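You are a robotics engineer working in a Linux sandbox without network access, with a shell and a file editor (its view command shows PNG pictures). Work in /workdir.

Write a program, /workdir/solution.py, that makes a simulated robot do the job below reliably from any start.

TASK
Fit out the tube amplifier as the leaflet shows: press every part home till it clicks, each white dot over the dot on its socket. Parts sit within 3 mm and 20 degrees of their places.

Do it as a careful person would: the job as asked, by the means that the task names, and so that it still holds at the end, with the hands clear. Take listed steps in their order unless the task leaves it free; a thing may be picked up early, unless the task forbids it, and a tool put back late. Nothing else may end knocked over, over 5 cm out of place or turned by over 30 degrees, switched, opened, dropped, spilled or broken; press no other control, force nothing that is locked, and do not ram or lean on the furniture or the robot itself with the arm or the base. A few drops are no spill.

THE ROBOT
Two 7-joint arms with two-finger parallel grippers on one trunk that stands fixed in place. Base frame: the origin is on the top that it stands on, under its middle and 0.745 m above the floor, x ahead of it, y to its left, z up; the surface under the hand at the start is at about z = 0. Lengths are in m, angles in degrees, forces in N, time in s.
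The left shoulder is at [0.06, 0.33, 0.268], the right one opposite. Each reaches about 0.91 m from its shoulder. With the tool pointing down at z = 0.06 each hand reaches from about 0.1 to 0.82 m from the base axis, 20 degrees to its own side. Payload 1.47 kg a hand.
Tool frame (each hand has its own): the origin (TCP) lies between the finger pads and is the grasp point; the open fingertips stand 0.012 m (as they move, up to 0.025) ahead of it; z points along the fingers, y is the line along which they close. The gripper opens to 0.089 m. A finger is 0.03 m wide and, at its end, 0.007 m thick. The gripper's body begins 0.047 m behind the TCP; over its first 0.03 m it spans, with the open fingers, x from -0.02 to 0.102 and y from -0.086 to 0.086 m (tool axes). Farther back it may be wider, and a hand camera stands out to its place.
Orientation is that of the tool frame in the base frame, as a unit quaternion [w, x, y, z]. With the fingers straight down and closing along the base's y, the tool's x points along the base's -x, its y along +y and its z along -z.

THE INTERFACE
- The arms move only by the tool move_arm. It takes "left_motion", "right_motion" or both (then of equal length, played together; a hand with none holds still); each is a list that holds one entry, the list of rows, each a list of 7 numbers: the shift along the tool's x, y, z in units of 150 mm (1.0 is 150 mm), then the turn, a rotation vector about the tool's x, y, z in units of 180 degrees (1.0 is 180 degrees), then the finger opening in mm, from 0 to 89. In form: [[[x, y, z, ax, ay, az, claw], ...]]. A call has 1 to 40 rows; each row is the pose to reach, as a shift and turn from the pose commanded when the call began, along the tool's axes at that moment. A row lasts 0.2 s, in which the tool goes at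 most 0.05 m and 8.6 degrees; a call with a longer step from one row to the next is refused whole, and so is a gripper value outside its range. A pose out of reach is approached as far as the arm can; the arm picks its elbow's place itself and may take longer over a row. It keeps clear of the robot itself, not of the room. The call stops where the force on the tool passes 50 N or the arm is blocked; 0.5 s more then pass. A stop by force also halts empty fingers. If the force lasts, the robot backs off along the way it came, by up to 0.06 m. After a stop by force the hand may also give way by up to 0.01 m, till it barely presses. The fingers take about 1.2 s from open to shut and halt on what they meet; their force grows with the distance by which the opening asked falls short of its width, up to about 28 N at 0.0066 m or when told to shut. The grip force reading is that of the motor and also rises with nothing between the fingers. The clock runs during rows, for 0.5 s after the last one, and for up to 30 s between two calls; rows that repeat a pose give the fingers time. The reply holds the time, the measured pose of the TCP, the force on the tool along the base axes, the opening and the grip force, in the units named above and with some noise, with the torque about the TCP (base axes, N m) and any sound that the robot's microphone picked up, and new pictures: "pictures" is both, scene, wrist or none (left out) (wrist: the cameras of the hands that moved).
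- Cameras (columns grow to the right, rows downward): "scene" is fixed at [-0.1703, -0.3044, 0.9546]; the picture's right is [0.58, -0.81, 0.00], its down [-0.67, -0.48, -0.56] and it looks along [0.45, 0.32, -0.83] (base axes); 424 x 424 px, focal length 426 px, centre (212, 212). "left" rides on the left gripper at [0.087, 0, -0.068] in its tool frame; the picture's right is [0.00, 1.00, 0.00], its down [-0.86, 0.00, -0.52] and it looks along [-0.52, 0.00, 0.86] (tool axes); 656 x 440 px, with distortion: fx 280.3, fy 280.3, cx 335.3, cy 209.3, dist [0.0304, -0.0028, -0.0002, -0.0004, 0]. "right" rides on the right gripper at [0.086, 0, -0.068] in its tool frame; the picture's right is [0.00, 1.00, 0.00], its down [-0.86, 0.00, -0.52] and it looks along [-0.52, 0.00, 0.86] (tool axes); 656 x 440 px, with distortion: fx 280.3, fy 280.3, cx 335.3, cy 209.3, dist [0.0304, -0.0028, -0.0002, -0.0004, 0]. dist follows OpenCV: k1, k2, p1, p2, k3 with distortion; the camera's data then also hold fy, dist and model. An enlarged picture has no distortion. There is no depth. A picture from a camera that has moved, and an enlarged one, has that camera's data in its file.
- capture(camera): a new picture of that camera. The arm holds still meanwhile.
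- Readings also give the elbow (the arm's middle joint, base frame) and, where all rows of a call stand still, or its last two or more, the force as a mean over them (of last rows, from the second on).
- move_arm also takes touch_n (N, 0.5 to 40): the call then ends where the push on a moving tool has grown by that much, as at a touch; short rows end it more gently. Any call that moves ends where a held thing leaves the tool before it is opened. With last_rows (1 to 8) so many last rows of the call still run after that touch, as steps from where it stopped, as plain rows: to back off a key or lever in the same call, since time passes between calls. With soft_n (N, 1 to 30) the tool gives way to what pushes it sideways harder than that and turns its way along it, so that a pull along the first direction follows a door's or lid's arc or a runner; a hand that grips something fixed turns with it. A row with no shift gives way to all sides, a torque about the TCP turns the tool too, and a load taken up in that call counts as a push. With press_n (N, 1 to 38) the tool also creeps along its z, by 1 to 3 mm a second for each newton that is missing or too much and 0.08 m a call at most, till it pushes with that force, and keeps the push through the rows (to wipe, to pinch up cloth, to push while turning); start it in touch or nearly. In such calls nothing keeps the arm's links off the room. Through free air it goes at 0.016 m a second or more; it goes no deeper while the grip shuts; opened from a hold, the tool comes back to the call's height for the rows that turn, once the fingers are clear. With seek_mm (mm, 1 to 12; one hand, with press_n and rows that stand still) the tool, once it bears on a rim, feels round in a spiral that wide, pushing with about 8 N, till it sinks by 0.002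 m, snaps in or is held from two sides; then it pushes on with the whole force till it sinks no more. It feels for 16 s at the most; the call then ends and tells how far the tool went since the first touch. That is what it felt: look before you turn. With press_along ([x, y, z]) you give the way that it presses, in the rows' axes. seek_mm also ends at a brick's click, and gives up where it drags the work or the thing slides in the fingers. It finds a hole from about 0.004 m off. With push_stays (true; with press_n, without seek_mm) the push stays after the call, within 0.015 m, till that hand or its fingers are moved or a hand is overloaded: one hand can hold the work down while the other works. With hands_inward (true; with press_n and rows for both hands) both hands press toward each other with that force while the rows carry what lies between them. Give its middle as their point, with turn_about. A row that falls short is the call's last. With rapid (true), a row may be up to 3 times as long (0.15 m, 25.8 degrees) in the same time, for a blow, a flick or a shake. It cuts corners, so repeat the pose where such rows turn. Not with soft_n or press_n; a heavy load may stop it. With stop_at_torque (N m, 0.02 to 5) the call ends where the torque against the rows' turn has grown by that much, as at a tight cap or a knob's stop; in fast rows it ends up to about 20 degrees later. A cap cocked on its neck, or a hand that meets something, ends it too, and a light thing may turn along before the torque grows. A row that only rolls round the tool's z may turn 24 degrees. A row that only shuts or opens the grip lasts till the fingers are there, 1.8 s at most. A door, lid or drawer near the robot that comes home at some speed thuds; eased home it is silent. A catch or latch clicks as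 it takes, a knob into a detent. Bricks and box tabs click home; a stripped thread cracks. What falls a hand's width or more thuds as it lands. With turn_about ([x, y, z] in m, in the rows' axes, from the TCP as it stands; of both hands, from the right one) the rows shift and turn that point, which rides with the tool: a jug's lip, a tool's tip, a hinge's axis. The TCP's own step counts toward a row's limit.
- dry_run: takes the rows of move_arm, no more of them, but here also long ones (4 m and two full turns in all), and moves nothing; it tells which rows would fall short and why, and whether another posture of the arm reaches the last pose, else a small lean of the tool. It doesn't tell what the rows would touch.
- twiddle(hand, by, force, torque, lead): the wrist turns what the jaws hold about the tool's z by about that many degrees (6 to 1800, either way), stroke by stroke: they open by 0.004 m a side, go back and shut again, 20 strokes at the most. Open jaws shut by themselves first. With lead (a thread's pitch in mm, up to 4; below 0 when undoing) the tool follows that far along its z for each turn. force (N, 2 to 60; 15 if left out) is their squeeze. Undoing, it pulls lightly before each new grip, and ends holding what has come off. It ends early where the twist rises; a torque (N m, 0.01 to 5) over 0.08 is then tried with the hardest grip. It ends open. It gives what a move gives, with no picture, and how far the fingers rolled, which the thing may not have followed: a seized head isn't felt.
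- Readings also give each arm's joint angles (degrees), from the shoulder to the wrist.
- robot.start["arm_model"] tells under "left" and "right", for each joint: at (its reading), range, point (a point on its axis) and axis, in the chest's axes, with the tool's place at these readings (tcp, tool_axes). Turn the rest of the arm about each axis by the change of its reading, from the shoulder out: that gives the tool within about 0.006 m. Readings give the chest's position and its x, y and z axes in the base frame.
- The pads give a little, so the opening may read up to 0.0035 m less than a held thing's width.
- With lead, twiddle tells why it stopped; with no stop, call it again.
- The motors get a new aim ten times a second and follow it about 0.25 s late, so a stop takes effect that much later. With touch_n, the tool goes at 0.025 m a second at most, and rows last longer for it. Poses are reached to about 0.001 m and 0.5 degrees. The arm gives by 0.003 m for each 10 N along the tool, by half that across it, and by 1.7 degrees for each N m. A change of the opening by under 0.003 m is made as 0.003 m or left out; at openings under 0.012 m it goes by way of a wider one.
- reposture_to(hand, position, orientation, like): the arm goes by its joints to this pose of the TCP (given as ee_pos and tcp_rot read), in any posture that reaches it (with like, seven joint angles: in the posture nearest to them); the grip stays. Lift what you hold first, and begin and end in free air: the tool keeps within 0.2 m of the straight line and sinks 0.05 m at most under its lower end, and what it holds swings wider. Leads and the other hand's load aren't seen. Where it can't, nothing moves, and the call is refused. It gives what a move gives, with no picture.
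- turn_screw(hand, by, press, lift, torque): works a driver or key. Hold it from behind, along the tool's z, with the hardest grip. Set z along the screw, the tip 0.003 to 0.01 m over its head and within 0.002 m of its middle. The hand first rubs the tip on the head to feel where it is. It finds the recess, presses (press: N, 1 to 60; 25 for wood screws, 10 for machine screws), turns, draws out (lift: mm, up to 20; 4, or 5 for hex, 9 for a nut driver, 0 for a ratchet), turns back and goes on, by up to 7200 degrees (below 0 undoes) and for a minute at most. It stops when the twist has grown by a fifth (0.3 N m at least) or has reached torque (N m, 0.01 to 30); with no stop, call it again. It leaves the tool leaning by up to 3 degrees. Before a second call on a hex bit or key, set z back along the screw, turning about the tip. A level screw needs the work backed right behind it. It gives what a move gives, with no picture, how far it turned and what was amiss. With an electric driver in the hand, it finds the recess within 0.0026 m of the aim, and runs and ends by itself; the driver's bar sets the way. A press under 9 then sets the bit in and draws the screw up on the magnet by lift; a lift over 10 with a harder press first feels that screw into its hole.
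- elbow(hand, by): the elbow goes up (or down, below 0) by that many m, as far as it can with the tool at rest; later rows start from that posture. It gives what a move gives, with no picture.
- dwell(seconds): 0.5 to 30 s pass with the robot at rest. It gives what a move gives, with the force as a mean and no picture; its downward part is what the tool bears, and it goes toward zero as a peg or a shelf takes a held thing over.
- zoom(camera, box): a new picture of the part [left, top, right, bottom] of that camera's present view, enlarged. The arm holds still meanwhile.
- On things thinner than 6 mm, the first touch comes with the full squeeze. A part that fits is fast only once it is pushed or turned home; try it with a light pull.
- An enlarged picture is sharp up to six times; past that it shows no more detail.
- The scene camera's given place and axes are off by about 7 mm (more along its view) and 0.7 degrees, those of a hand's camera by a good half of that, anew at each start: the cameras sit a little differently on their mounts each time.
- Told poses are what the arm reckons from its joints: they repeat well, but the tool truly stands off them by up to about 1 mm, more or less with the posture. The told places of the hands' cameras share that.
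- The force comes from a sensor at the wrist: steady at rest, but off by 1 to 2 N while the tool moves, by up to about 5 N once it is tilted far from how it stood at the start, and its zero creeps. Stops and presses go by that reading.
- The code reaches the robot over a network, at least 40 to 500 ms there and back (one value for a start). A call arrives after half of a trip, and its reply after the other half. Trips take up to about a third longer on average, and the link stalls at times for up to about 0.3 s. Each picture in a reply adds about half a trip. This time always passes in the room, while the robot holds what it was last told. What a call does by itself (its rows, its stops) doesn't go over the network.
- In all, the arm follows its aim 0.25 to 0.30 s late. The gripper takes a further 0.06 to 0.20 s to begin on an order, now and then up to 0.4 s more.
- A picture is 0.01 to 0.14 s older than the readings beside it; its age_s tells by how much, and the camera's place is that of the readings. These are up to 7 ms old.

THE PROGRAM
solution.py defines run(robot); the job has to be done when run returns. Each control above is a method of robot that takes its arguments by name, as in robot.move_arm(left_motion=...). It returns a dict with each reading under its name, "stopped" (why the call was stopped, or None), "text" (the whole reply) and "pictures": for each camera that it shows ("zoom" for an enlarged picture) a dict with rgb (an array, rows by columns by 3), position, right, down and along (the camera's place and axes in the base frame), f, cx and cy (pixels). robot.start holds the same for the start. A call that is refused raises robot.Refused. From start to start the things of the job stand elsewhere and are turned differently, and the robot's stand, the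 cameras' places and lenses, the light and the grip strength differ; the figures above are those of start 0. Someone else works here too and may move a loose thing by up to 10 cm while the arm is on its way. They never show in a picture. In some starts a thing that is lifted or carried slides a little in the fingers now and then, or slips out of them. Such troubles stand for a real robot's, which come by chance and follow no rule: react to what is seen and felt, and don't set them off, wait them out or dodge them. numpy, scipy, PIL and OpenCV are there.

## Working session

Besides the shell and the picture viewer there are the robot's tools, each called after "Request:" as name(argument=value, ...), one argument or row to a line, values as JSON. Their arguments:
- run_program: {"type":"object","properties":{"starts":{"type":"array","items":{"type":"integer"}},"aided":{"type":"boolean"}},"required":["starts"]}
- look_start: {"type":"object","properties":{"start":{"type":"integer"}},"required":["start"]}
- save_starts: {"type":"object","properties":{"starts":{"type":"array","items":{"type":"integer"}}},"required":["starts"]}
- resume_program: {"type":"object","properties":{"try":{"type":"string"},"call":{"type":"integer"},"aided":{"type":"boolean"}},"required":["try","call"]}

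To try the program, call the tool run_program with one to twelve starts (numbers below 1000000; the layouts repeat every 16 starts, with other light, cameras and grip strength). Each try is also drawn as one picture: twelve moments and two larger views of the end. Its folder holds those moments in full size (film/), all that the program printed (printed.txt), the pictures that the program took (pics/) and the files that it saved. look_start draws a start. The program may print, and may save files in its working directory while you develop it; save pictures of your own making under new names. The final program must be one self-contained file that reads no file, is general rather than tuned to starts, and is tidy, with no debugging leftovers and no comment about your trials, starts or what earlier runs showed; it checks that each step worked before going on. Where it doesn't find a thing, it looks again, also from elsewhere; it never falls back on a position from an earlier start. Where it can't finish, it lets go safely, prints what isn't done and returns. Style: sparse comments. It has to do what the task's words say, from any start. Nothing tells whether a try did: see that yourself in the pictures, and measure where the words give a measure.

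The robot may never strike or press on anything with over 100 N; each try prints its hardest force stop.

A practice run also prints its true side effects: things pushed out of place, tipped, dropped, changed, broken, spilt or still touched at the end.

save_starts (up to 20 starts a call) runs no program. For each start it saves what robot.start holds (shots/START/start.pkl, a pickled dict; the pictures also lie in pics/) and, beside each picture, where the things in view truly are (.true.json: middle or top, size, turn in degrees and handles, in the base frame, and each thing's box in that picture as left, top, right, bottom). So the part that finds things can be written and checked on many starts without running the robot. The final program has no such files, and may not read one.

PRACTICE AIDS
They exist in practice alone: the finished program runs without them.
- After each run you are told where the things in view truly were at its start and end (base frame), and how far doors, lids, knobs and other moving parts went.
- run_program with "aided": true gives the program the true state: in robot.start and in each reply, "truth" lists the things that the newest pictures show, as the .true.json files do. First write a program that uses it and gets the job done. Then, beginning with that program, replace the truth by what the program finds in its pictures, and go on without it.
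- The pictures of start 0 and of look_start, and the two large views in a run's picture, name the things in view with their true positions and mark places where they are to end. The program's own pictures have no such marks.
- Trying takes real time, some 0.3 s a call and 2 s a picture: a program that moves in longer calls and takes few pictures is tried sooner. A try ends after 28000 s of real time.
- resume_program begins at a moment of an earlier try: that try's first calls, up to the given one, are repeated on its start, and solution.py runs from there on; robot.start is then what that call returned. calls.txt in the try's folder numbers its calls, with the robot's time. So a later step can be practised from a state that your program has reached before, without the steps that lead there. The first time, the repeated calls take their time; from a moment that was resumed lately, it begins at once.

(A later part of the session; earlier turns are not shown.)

View /workdir/tmp/sc0.png

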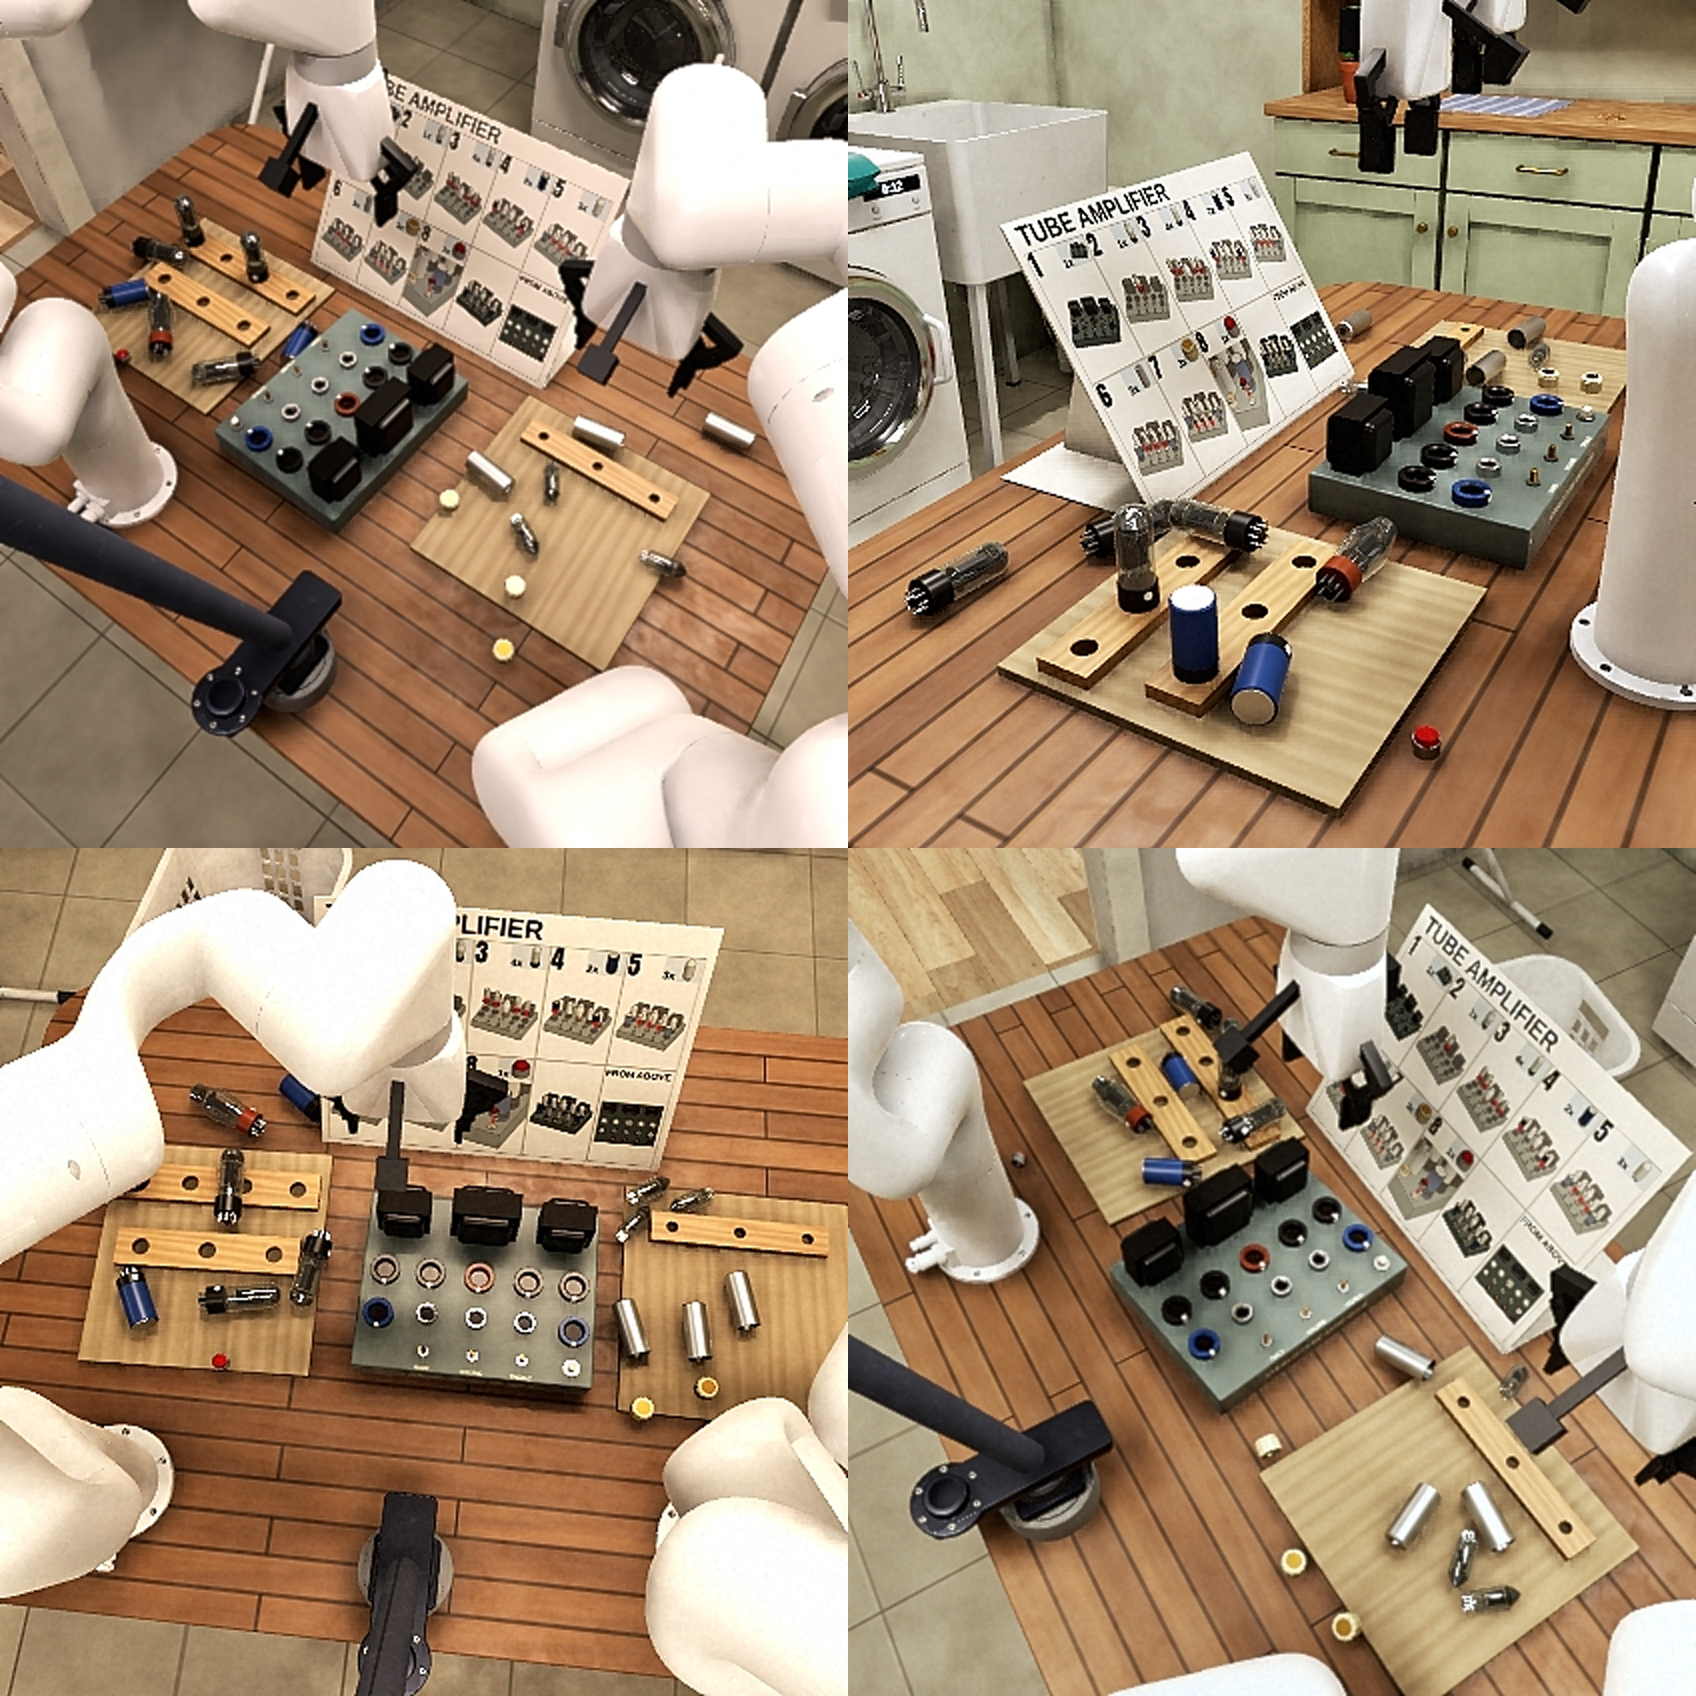

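View /workdir/tmp/sc1.png

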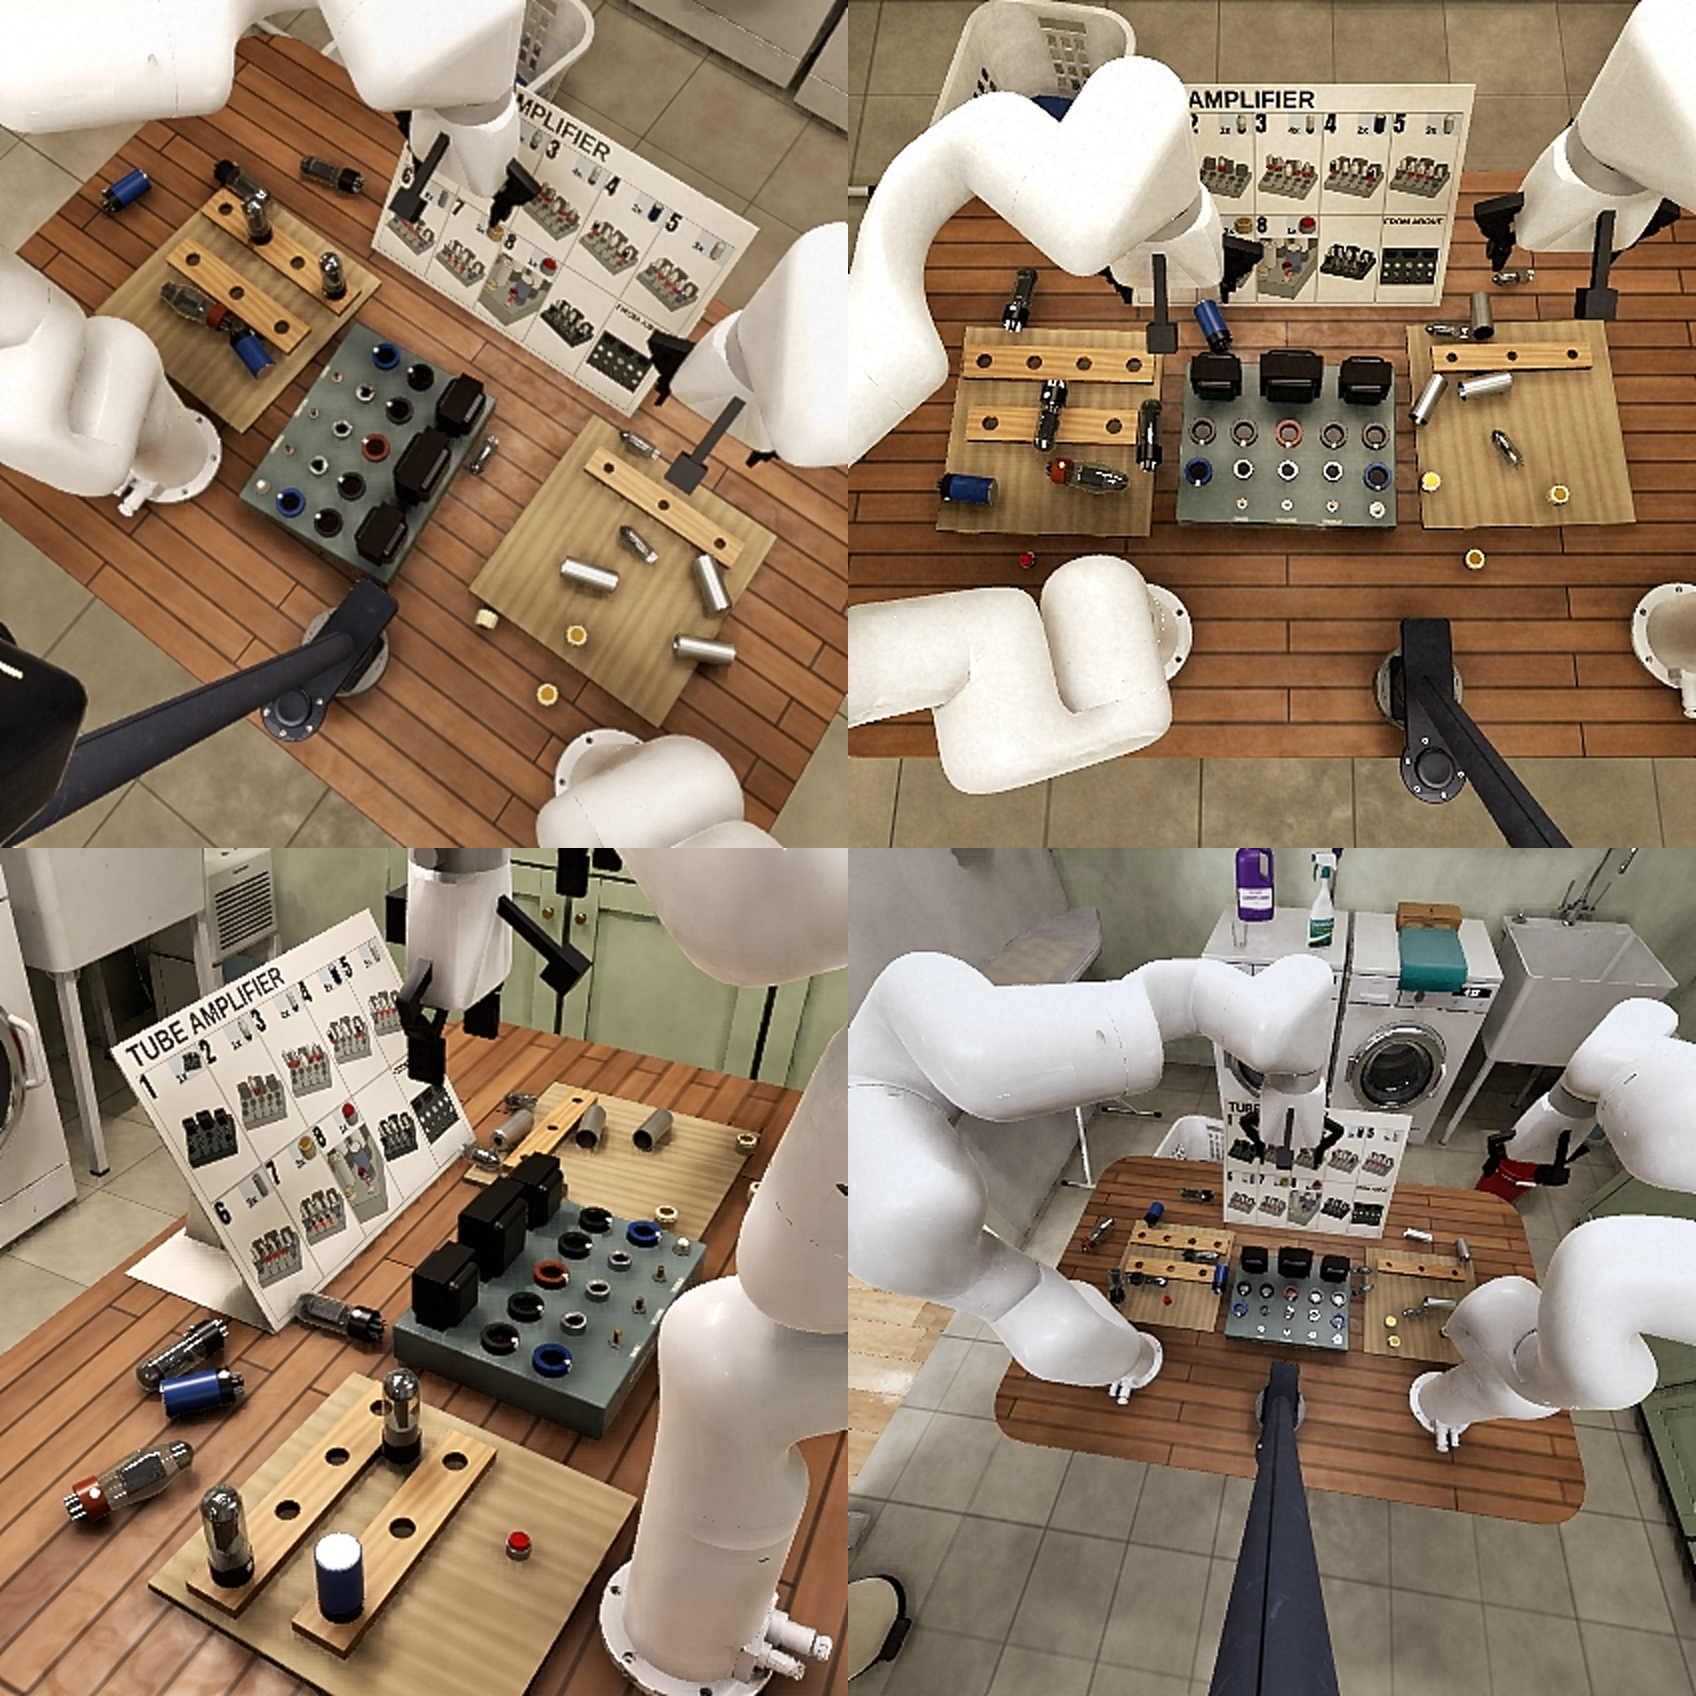

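View /workdir/tmp/sc2.png

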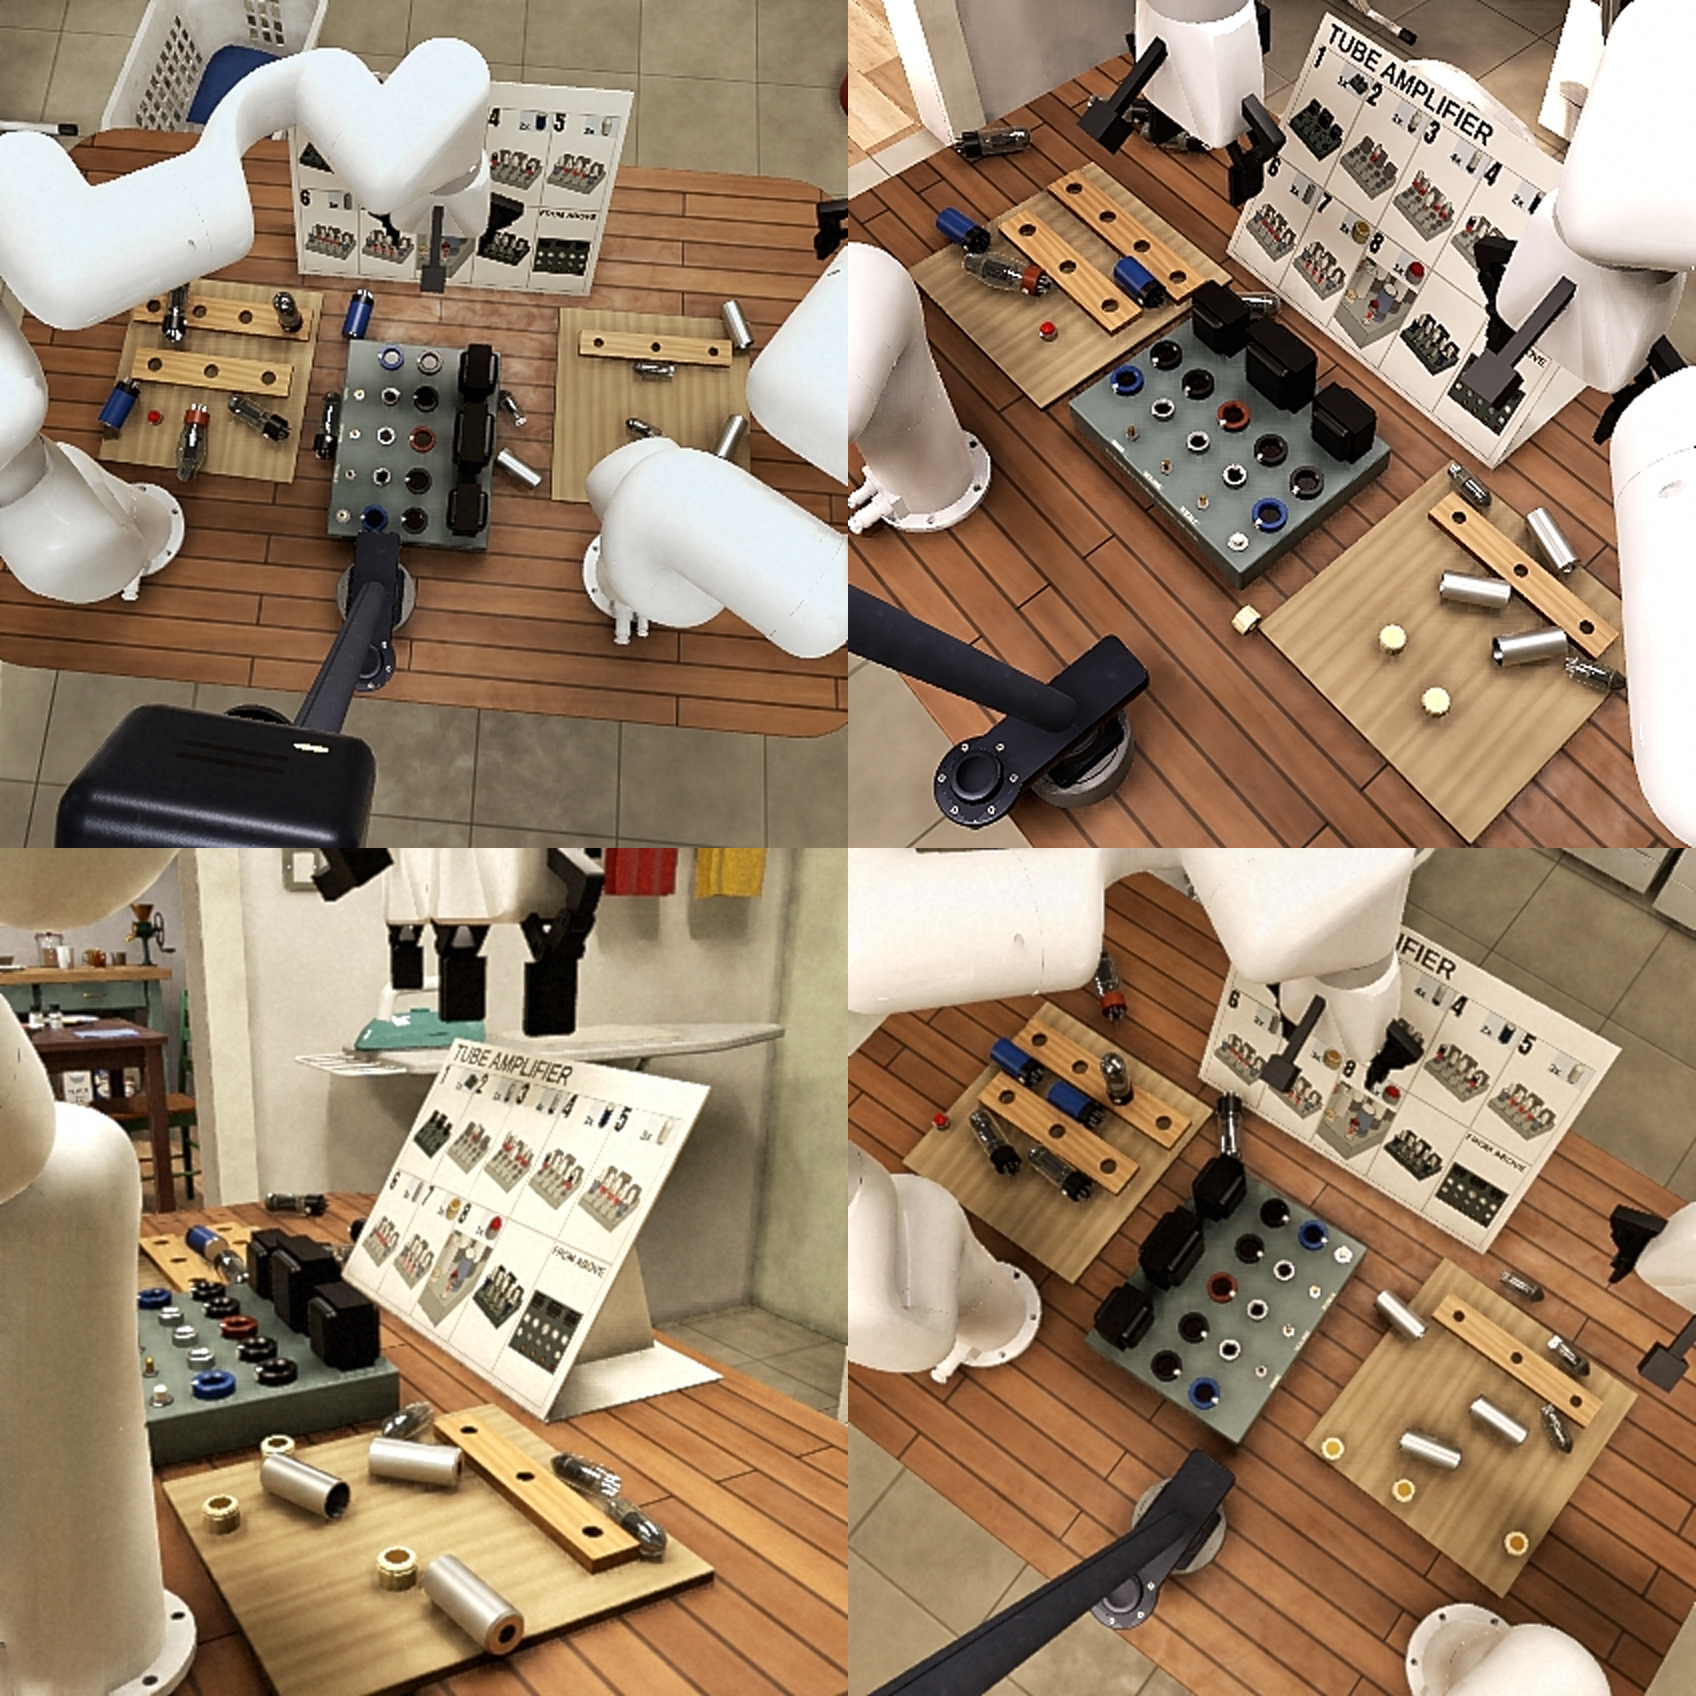

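View /workdir/tmp/sc3.png

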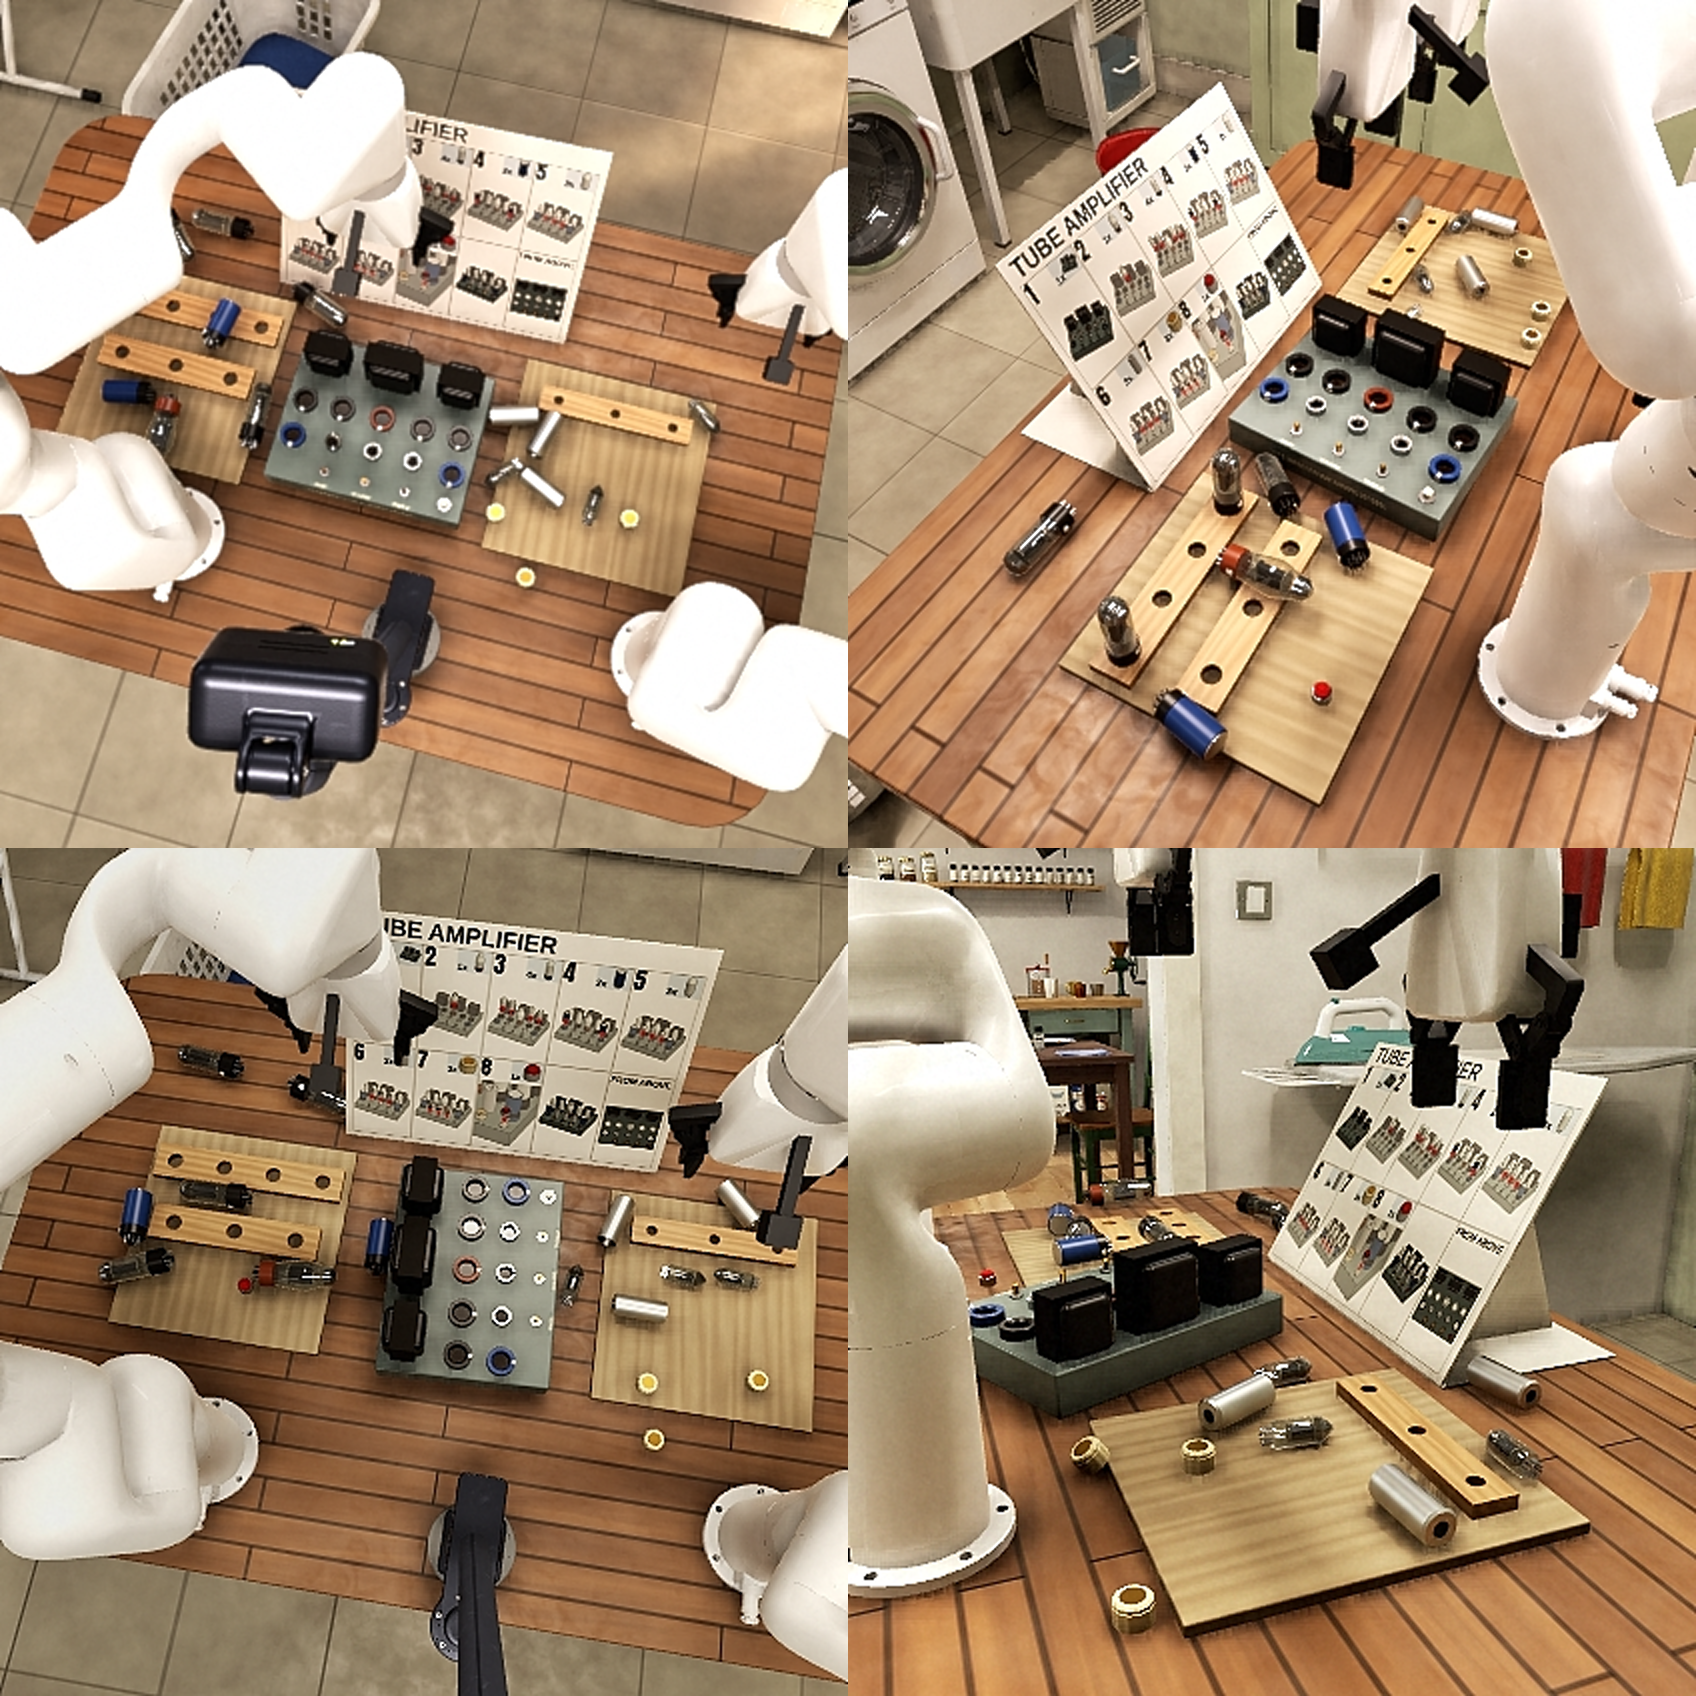

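```bash
cd /workdir; sed -n '119,400p' tmp/layouts.txt | sed 's/, /,/g; s/  */ /g'
```

```text
 tube shield [0.46,-0.222,0.024] -5.0 90 
-- 7 16
 amplifier knob [0.174,-0.233,0.019] -72.0 0 
 black power tu [0.222,0.42,0.026] 111.0 91 
 black power tu [0.245,0.348,0.026] -5.0 91 
 black power tu [0.33,0.238,0.026] -6.0 91 
 black power tu [0.528,0.298,0.016] -1.0 91 
 blue capacitor [0.269,0.178,0.027] 92.0 90 
 blue capacitor [0.439,0.393,0.024] 1.0 103 
 brown rectifie [0.362,0.519,0.019] -124.0 87 
 small radio tu [0.251,-0.282,0.02] -169.0 90 
 small radio tu [0.294,-0.162,0.017] 122.0 117 
 small radio tu [0.349,-0.158,0.016] 49.0 70 
 tube amplifier [0.238,0.006,0.059] -90.0 0 
 tube amplifier [0.552,0.0,0.133] -90.0 0 
 tube shield [0.281,-0.341,0.024] -177.0 90 
 tube shield [0.439,-0.414,0.021] -1.0 76 
 tube shield [0.474,-0.306,0.014] -11.0 90 
-- 8 16
 black power tu [0.224,0.09,0.016] -92.0 91 
 black power tu [0.224,0.184,0.026] 52.0 91 
 black power tu [0.366,0.157,0.06] -98.0 0 
 black power tu [0.369,0.317,0.037] -96.0 92 
 blue capacitor [0.228,0.375,0.027] -109.0 90 
 blue capacitor [0.387,0.066,0.017] -99.0 90 
 brown rectifie [0.18,0.268,0.029] -89.0 87 
 pilot lamp jew [0.213,0.328,0.019] 79.0 0 
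 small radio tu [0.253,-0.341,0.02] -22.0 90 
 small radio tu [0.273,-0.159,0.011] -56.0 90 
 small radio tu [0.34,-0.351,0.021] -1.0 90 
 tube amplifier [0.206,-0.033,0.059] 180.0 0 
 tube amplifier [0.545,-0.05,0.133] -90.0 0 
 tube shield [0.185,-0.173,0.014] -32.0 90 
 tube shield [0.249,-0.455,0.024] -114.0 90 
 tube shield [0.416,-0.465,0.024] 108.0 91 
-- 9 16
 amplifier knob [0.192,-0.013,0.012] 9.0 87 
 amplifier knob [0.277,-0.123,0.019] 120.0 0 
 black power tu [0.399,0.699,0.016] 62.0 91 
 black power tu [0.448,0.28,0.015] -133.0 92 
 black power tu [0.561,0.637,0.016] -150.0 91 
 black power tu [0.58,0.547,0.016] 35.0 91 
 blue capacitor [0.277,0.577,0.027] 63.0 90 
 blue capacitor [0.38,0.372,0.027] 20.0 90 
 brown rectifie [0.274,0.489,0.029] -60.0 87 
 small radio tu [0.389,-0.274,0.02] -154.0 90 
 small radio tu [0.457,-0.063,0.021] 174.0 90 
 small radio tu [0.512,-0.294,0.011] 149.0 90 
 tube amplifier [0.315,0.15,0.059] -90.0 0 
 tube shield [0.366,-0.215,0.024] -122.0 90 
 tube shield [0.371,-0.143,0.024] -145.0 90 
 tube shield [0.467,-0.161,0.024] -19.0 89 
-- 10 16
 amplifier knob [0.167,-0.247,0.019] -132.0 0 
 amplifier knob [0.23,-0.184,0.019] 130.0 0 
 amplifier knob [0.244,-0.358,0.019] 21.0 0 
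 black power tu [0.325,0.218,0.025] -177.0 91 
 black power tu [0.461,0.231,0.02] 84.0 99 
 black power tu [0.503,0.497,0.016] -141.0 91 
 black power tu [0.537,0.299,0.016] 15.0 91 
 blue capacitor [0.328,0.343,0.026] 5.0 90 
 small radio tu [0.335,-0.187,0.02] 116.0 90 
 small radio tu [0.4,-0.391,0.02] 178.0 90 
 small radio tu [0.41,-0.318,0.02] -162.0 90 
 tube amplifier [0.251,-0.005,0.059] -92.0 0 
 tube amplifier [0.545,0.0,0.133] -90.0 0 
 tube shield [0.227,-0.246,0.024] -157.0 90 
 tube shield [0.264,-0.416,0.024] 4.0 91 
 tube shield [0.31,-0.254,0.024] -135.0 90 
-- 11 16
 amplifier knob [0.164,-0.088,0.019] -102.0 0 
 amplifier knob [0.172,-0.176,0.019] 37.0 0 
 black power tu [0.228,0.455,0.026] 152.0 91 
 black power tu [0.244,0.365,0.025] 2.0 91 
 black power tu [0.37,0.372,0.06] -60.0 0 
 black power tu [0.414,0.237,0.015] -45.0 91 
 blue capacitor [0.324,0.404,0.026] -179.0 90 
 blue capacitor [0.328,0.5,0.027] -2.0 90 
 brown rectifie [0.488,0.489,0.019] 136.0 87 
 small radio tu [0.327,-0.28,0.02] 149.0 90 
 small radio tu [0.407,-0.25,0.02] -11.0 90 
 small radio tu [0.451,-0.163,0.01] 4.0 90 
 tube amplifier [0.236,0.108,0.059] 2.0 0 
 tube shield [0.226,-0.176,0.024] -167.0 90 
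 tube shield [0.297,-0.221,0.024] -1.0 90 
 tube shield [0.334,-0.066,0.024] -6.0 89 
-- 12 16
 amplifier knob [0.12,-0.137,0.009] -5.0 0 
 amplifier knob [0.193,-0.078,0.019] 75.0 0 
 black power tu [0.243,0.273,0.026] 10.0 91 
 black power tu [0.428,0.237,0.016] -22.0 92 
 black power tu [0.482,0.474,0.016] 132.0 91 
 black power tu [0.515,0.412,0.016] 177.0 91 
 blue capacitor [0.23,0.452,0.026] -169.0 90 
 blue capacitor [0.352,0.358,0.038] -98.0 90 
 brown rectifie [0.187,0.39,0.029] -86.0 87 
 small radio tu [0.237,-0.202,0.021] -96.0 90 
 small radio tu [0.249,-0.074,0.02] -134.0 90 
 small radio tu [0.397,-0.325,0.02] 142.0 90 
 tube amplifier [0.265,0.1,0.059] -90.0 0 
 tube shield [0.242,-0.13,0.024] 154.0 90 
 tube shield [0.314,-0.118,0.024] 73.0 90 
 tube shield [0.333,-0.071,0.024] 20.0 89 
-- 13 16
 amplifier knob [0.211,-0.11,0.019] 37.0 0 
 amplifier knob [0.216,-0.169,0.019] -22.0 0 
 black power tu [0.388,0.257,0.022] 16.0 102 
 black power tu [0.42,0.306,0.06] -96.0 0 
 black power tu [0.42,0.504,0.06] -82.0 0 
 black power tu [0.578,0.433,0.016] 146.0 91 
 blue capacitor [0.286,0.288,0.026] 40.0 90 
 blue capacitor [0.33,0.535,0.027] -102.0 90 
 brown rectifie [0.338,0.375,0.04] 115.0 82 
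 small radio tu [0.367,-0.067,0.017] 58.0 117 
 small radio tu [0.378,-0.159,0.02] -145.0 90 
 small radio tu [0.38,-0.311,0.02] 175.0 90 
 tube amplifier [0.332,0.12,0.059] 175.0 0 
 tube shield [0.319,-0.19,0.024] -140.0 90 
 tube shield [0.333,-0.329,0.024] 87.0 90 
 tube shield [0.452,-0.287,0.024] -177.0 90 
-- 14 16
 amplifier knob [0.156,-0.2,0.009] -85.0 0 
 amplifier knob [0.221,-0.185,0.019] -161.0 0 
 black power tu [0.268,0.466,0.025] -167.0 92 
 black power tu [0.382,0.39,0.026] 30.0 91 
 black power tu [0.548,0.285,0.016] 164.0 92 
 black power tu [0.578,0.445,0.016] -1.0 91 
 blue capacitor [0.331,0.483,0.026] -84.0 90 
 blue capacitor [0.343,0.167,0.016] 92.0 90 
 brown rectifie [0.287,0.264,0.029] 10.0 87 
 small radio tu [0.335,-0.083,0.011] 79.0 90 
 small radio tu [0.366,-0.219,0.021] 174.0 90 
 small radio tu [0.373,-0.285,0.021] -5.0 90 
 tube amplifier [0.321,0.044,0.059] 2.0 0 
 tube shield [0.313,-0.166,0.024] -1.0 90 
 tube shield [0.426,-0.128,0.024] -110.0 89 
 tube shield [0.473,-0.283,0.024] -45.0 89 
-- 15 16
 amplifier knob [0.184,-0.284,0.013] 116.0 33 
 amplifier knob [0.255,-0.325,0.019] 66.0 0 
 black power tu [0.281,0.274,0.025] -22.0 91 
 black power tu [0.379,0.238,0.025] -3.0 91 
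 black power tu [0.564,0.234,0.016] -10.0 91 
 black power tu [0.567,0.36,0.016] -136.0 91 
 blue capacitor [0.274,0.366,0.026] 168.0 90 
 blue capacitor [0.276,0.209,0.026] -78.0 90 
 brown rectifie [0.389,0.518,0.019] 89.0 87 
 small radio tu [0.336,-0.32,0.021] -95.0 90 
 small radio tu [0.378,-0.193,0.011] -82.0 90 
 small radio tu [0.468,-0.408,0.02] -179.0 90 
 tube amplifier [0.254,-0.048,0.059] -156.0 0 
 tube shield [0.307,-0.262,0.024] -62.0 90 
 tube shield [0.363,-0.448,0.024] -176.0 90 
 tube shield [0.541,-0.293,0.014] -171.0 90 
```

```bash
cd /workdir; cat > solution.py <<'EOF'
import numpy as np, cv2, time, os, sys, pickle
from scipy.spatial.transform import Rotation as Rot

def q2R(q): return Rot.from_quat([q[1],q[2],q[3],q[0]]).as_matrix()
DOWN=np.array([[-1.,0,0],[0,1,0],[0,0,-1]])
def Rz(a): return Rot.from_euler('z',a,degrees=True).as_matrix()
def Ry(a): return Rot.from_euler('y',a,degrees=True).as_matrix()

class B:
    def __init__(s,robot):
        s.r=robot; s.last=robot.start
        s.p={h:np.array(robot.start[h+'_ee_pos']) for h in('left','right')}
        s.R={h:q2R(robot.start[h+'_tcp_rot']) for h in('left','right')}
        s.g={h:89 for h in('left','right')}
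    def go(s,h,p,R,g=None,**kw):
        p=np.array(p,float); g=s.g[h] if g is None else g
        d=s.R[h].T@(p-s.p[h]); w=Rot.from_matrix(s.R[h].T@R).as_rotvec(degrees=True)
        n=int(max(1,np.ceil(np.linalg.norm(d)/0.04),np.ceil(np.linalg.norm(w)/8)))
        rows=[[*map(float,d*(i+1)/n/0.15),*map(float,w*(i+1)/n/180),g] for i in range(n)]
        rows+= [rows[-1]]
        t=time.time()
        r=s.r.move_arm(**{h+'_motion':[rows]},**kw)
        s.p[h]=p; s.R[h]=R; s.g[h]=g; s.last=r
        print(h,p,r[h+'_ee_pos'],r['stopped'],r['time_s'],round(time.time()-t,2))
        return r

def run(robot):
    print(os.getcwd(),os.listdir('.'),os.path.exists('/workdir/shots'),sys.path, os.cpu_count())
    print([a for a in dir(robot) if not a.startswith('_')])
    b=B(robot)
    def zoom(c,box):
        t=time.time()
        r=robot.zoom(camera=c,box=box); z=r['pictures']['zoom']
        print('zoom',box,{k:(v if k!='rgb' else v.shape) for k,v in z.items()},round(time.time()-t,2),r['time_s'])
        return r
    r=b.go('left',[0.30,0.13,0.30],Ry(-30)@DOWN,pictures='wrist')
    print(r['text'])
    r=zoom('left',[0,0,656,440]); print(r['text'])
    zoom('left',[150,0,500,250])
    r=b.go('left',[0.33,0.14,0.22],Ry(31)@DOWN,pictures='wrist')
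    zoom('left',[160,40,500,300])
    zoom('left',[250,130,370,250])
    r=b.go('left',[0.34,0.48,0.20],Ry(31)@DOWN,pictures='wrist')
    zoom('left',[160,40,500,300])
    r=b.go('right',[0.34,-0.16,0.20],Ry(31)@DOWN,pictures='wrist')
    zoom('right',[160,40,500,300])
EOF
```

```text
(no output)
```

Request:
run_program(
  starts=[1],
  aided=true,
)

```text
start 1: the program crashed; ended at 2 s after 2 calls; force stops 0; side effects: none; picture: runs/003_start1/film.png
truly, at the start (base frame, m): tube amplifier chassis middle [0.282, 0.137, 0.059], turned -91.0 degrees; black power tube middle [0.577, 0.525, 0.016], turned -179.0 degrees; black power tube middle [0.42, 0.488, 0.06], turned -115.0 degrees; black power tube middle [0.417, 0.38, 0.037], turned 90.0 degrees; black power tube middle [0.501, 0.392, 0.017], turned -23.0 degrees; brown rectifier tube middle [0.295, 0.356, 0.029], turned 11.0 degrees; blue capacitor middle [0.335, 0.535, 0.048], turned -68.0 degrees; blue capacitor middle [0.289, 0.521, 0.026], turned 20.0 degrees; small radio tube middle [0.306, -0.19, 0.021], turned -176.0 degrees; tube shield middle [0.569, -0.201, 0.014], turned 179.0 degrees; small radio tube middle [0.459, -0.003, 0.011], turned -1.0 degrees; tube shield middle [0.347, -0.109, 0.024], turned -55.0 degrees; small radio tube middle [0.39, -0.118, 0.021], turned 180.0 degrees; tube shield middle [0.344, -0.26, 0.024], turned -56.0 degrees; amplifier knob middle [0.227, -0.135, 0.019], turned -179.0 degrees; amplifier knob middle [0.276, -0.126, 0.019], turned 169.0 degrees
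truly, at the end (base frame, m): tube amplifier chassis middle [0.282, 0.137, 0.059], turned -91.0 degrees; black power tube middle [0.577, 0.525, 0.016], turned -179.0 degrees; black power tube middle [0.42, 0.488, 0.06], turned -115.0 degrees; black power tube middle [0.417, 0.38, 0.037], turned 90.0 degrees; black power tube middle [0.501, 0.392, 0.017], turned -23.0 degrees; brown rectifier tube middle [0.295, 0.356, 0.029], turned 11.0 degrees; blue capacitor middle [0.335, 0.535, 0.048], turned -68.0 degrees; blue capacitor middle [0.289, 0.521, 0.026], turned 20.0 degrees; small radio tube middle [0.306, -0.19, 0.021], turned -176.0 degrees; tube shield middle [0.569, -0.201, 0.014], turned 179.0 degrees; small radio tube middle [0.459, -0.003, 0.011], turned -1.0 degrees; tube shield middle [0.347, -0.109, 0.024], turned -55.0 degrees; small radio tube middle [0.39, -0.118, 0.021], turned 180.0 degrees; tube shield middle [0.344, -0.26, 0.024], turned -56.0 degrees; amplifier knob middle [0.227, -0.135, 0.019], turned -179.0 degrees; amplifier knob middle [0.276, -0.126, 0.019], turned 169.0 degrees
['Refused', 'start']
left [0.3  0.13 0.3 ] [0.3004, 0.1303, 0.3001] None 1.6 2.33
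time_s: 1.6
left_ee_pos: [0.3004, 0.1303, 0.3001]
left_tcp_rot: [0.259, -0.001, 0.966, -0.001]
left_contact_force: [0.1, -0.3, 0.1]
left_moment: [0.05, 0.02, 0.01]
left_grip_width: 0.0888
left_grip_force: 0.0
left_joint angles: [58.9, -50.6, -2.3, 152.6, -29.9, 63.8, -112.6]
left_elbow: [-0.0378, 0.4961, 0.4949]
right_ee_pos: [0.3769, -0.1059, 0.3573]
right_tcp_rot: [0.0, 0.0, 1.0, 0.0]
right_contact_force: [0.1, 0.1, -0.1]
right_moment: [-0.01, 0.0, 0.0]
right_grip_width: 0.0888
right_grip_force: 0.1
right_joint angles: [47.1, -17.5, -9.8, 113.3, -3.0, 84.0, -141.9]
right_elbow: [0.04, -0.365, 0.5628]
left joints allow a turn about the tool's z of: [90.0, -360.0]
chest position: [-0.0003, -0.0, 0.2681]
chest axes: [[1.0, 0.0001, 0.0], [-0.0001, 1.0, 0.0], [0.0, 0.0, 1.0]]
Traceback (most recent call last):
  File "solution.py", line 38, in run
    r=zoom('left',[0,0,656,440]); print(r['text'])
  File "solution.py", line 34, in zoom
    print('zoom',box,{k:(v if k!='rgb' else v.shape) for k,v in z.items()},round(time.time()-t,2),r['time_s'])
                                                                                                  ~^^^^^^^^^^
KeyError: 'time_s'
```

```bash
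cd /workdir; sed -i "s/,round(time.time()-t,2),r\['time_s'\])/,round(time.time()-t,2),r.keys())/" solution.py; cat >> solution.py <<'EOF'
    print(r['truth'])
EOF
```

```text
(no output)
```

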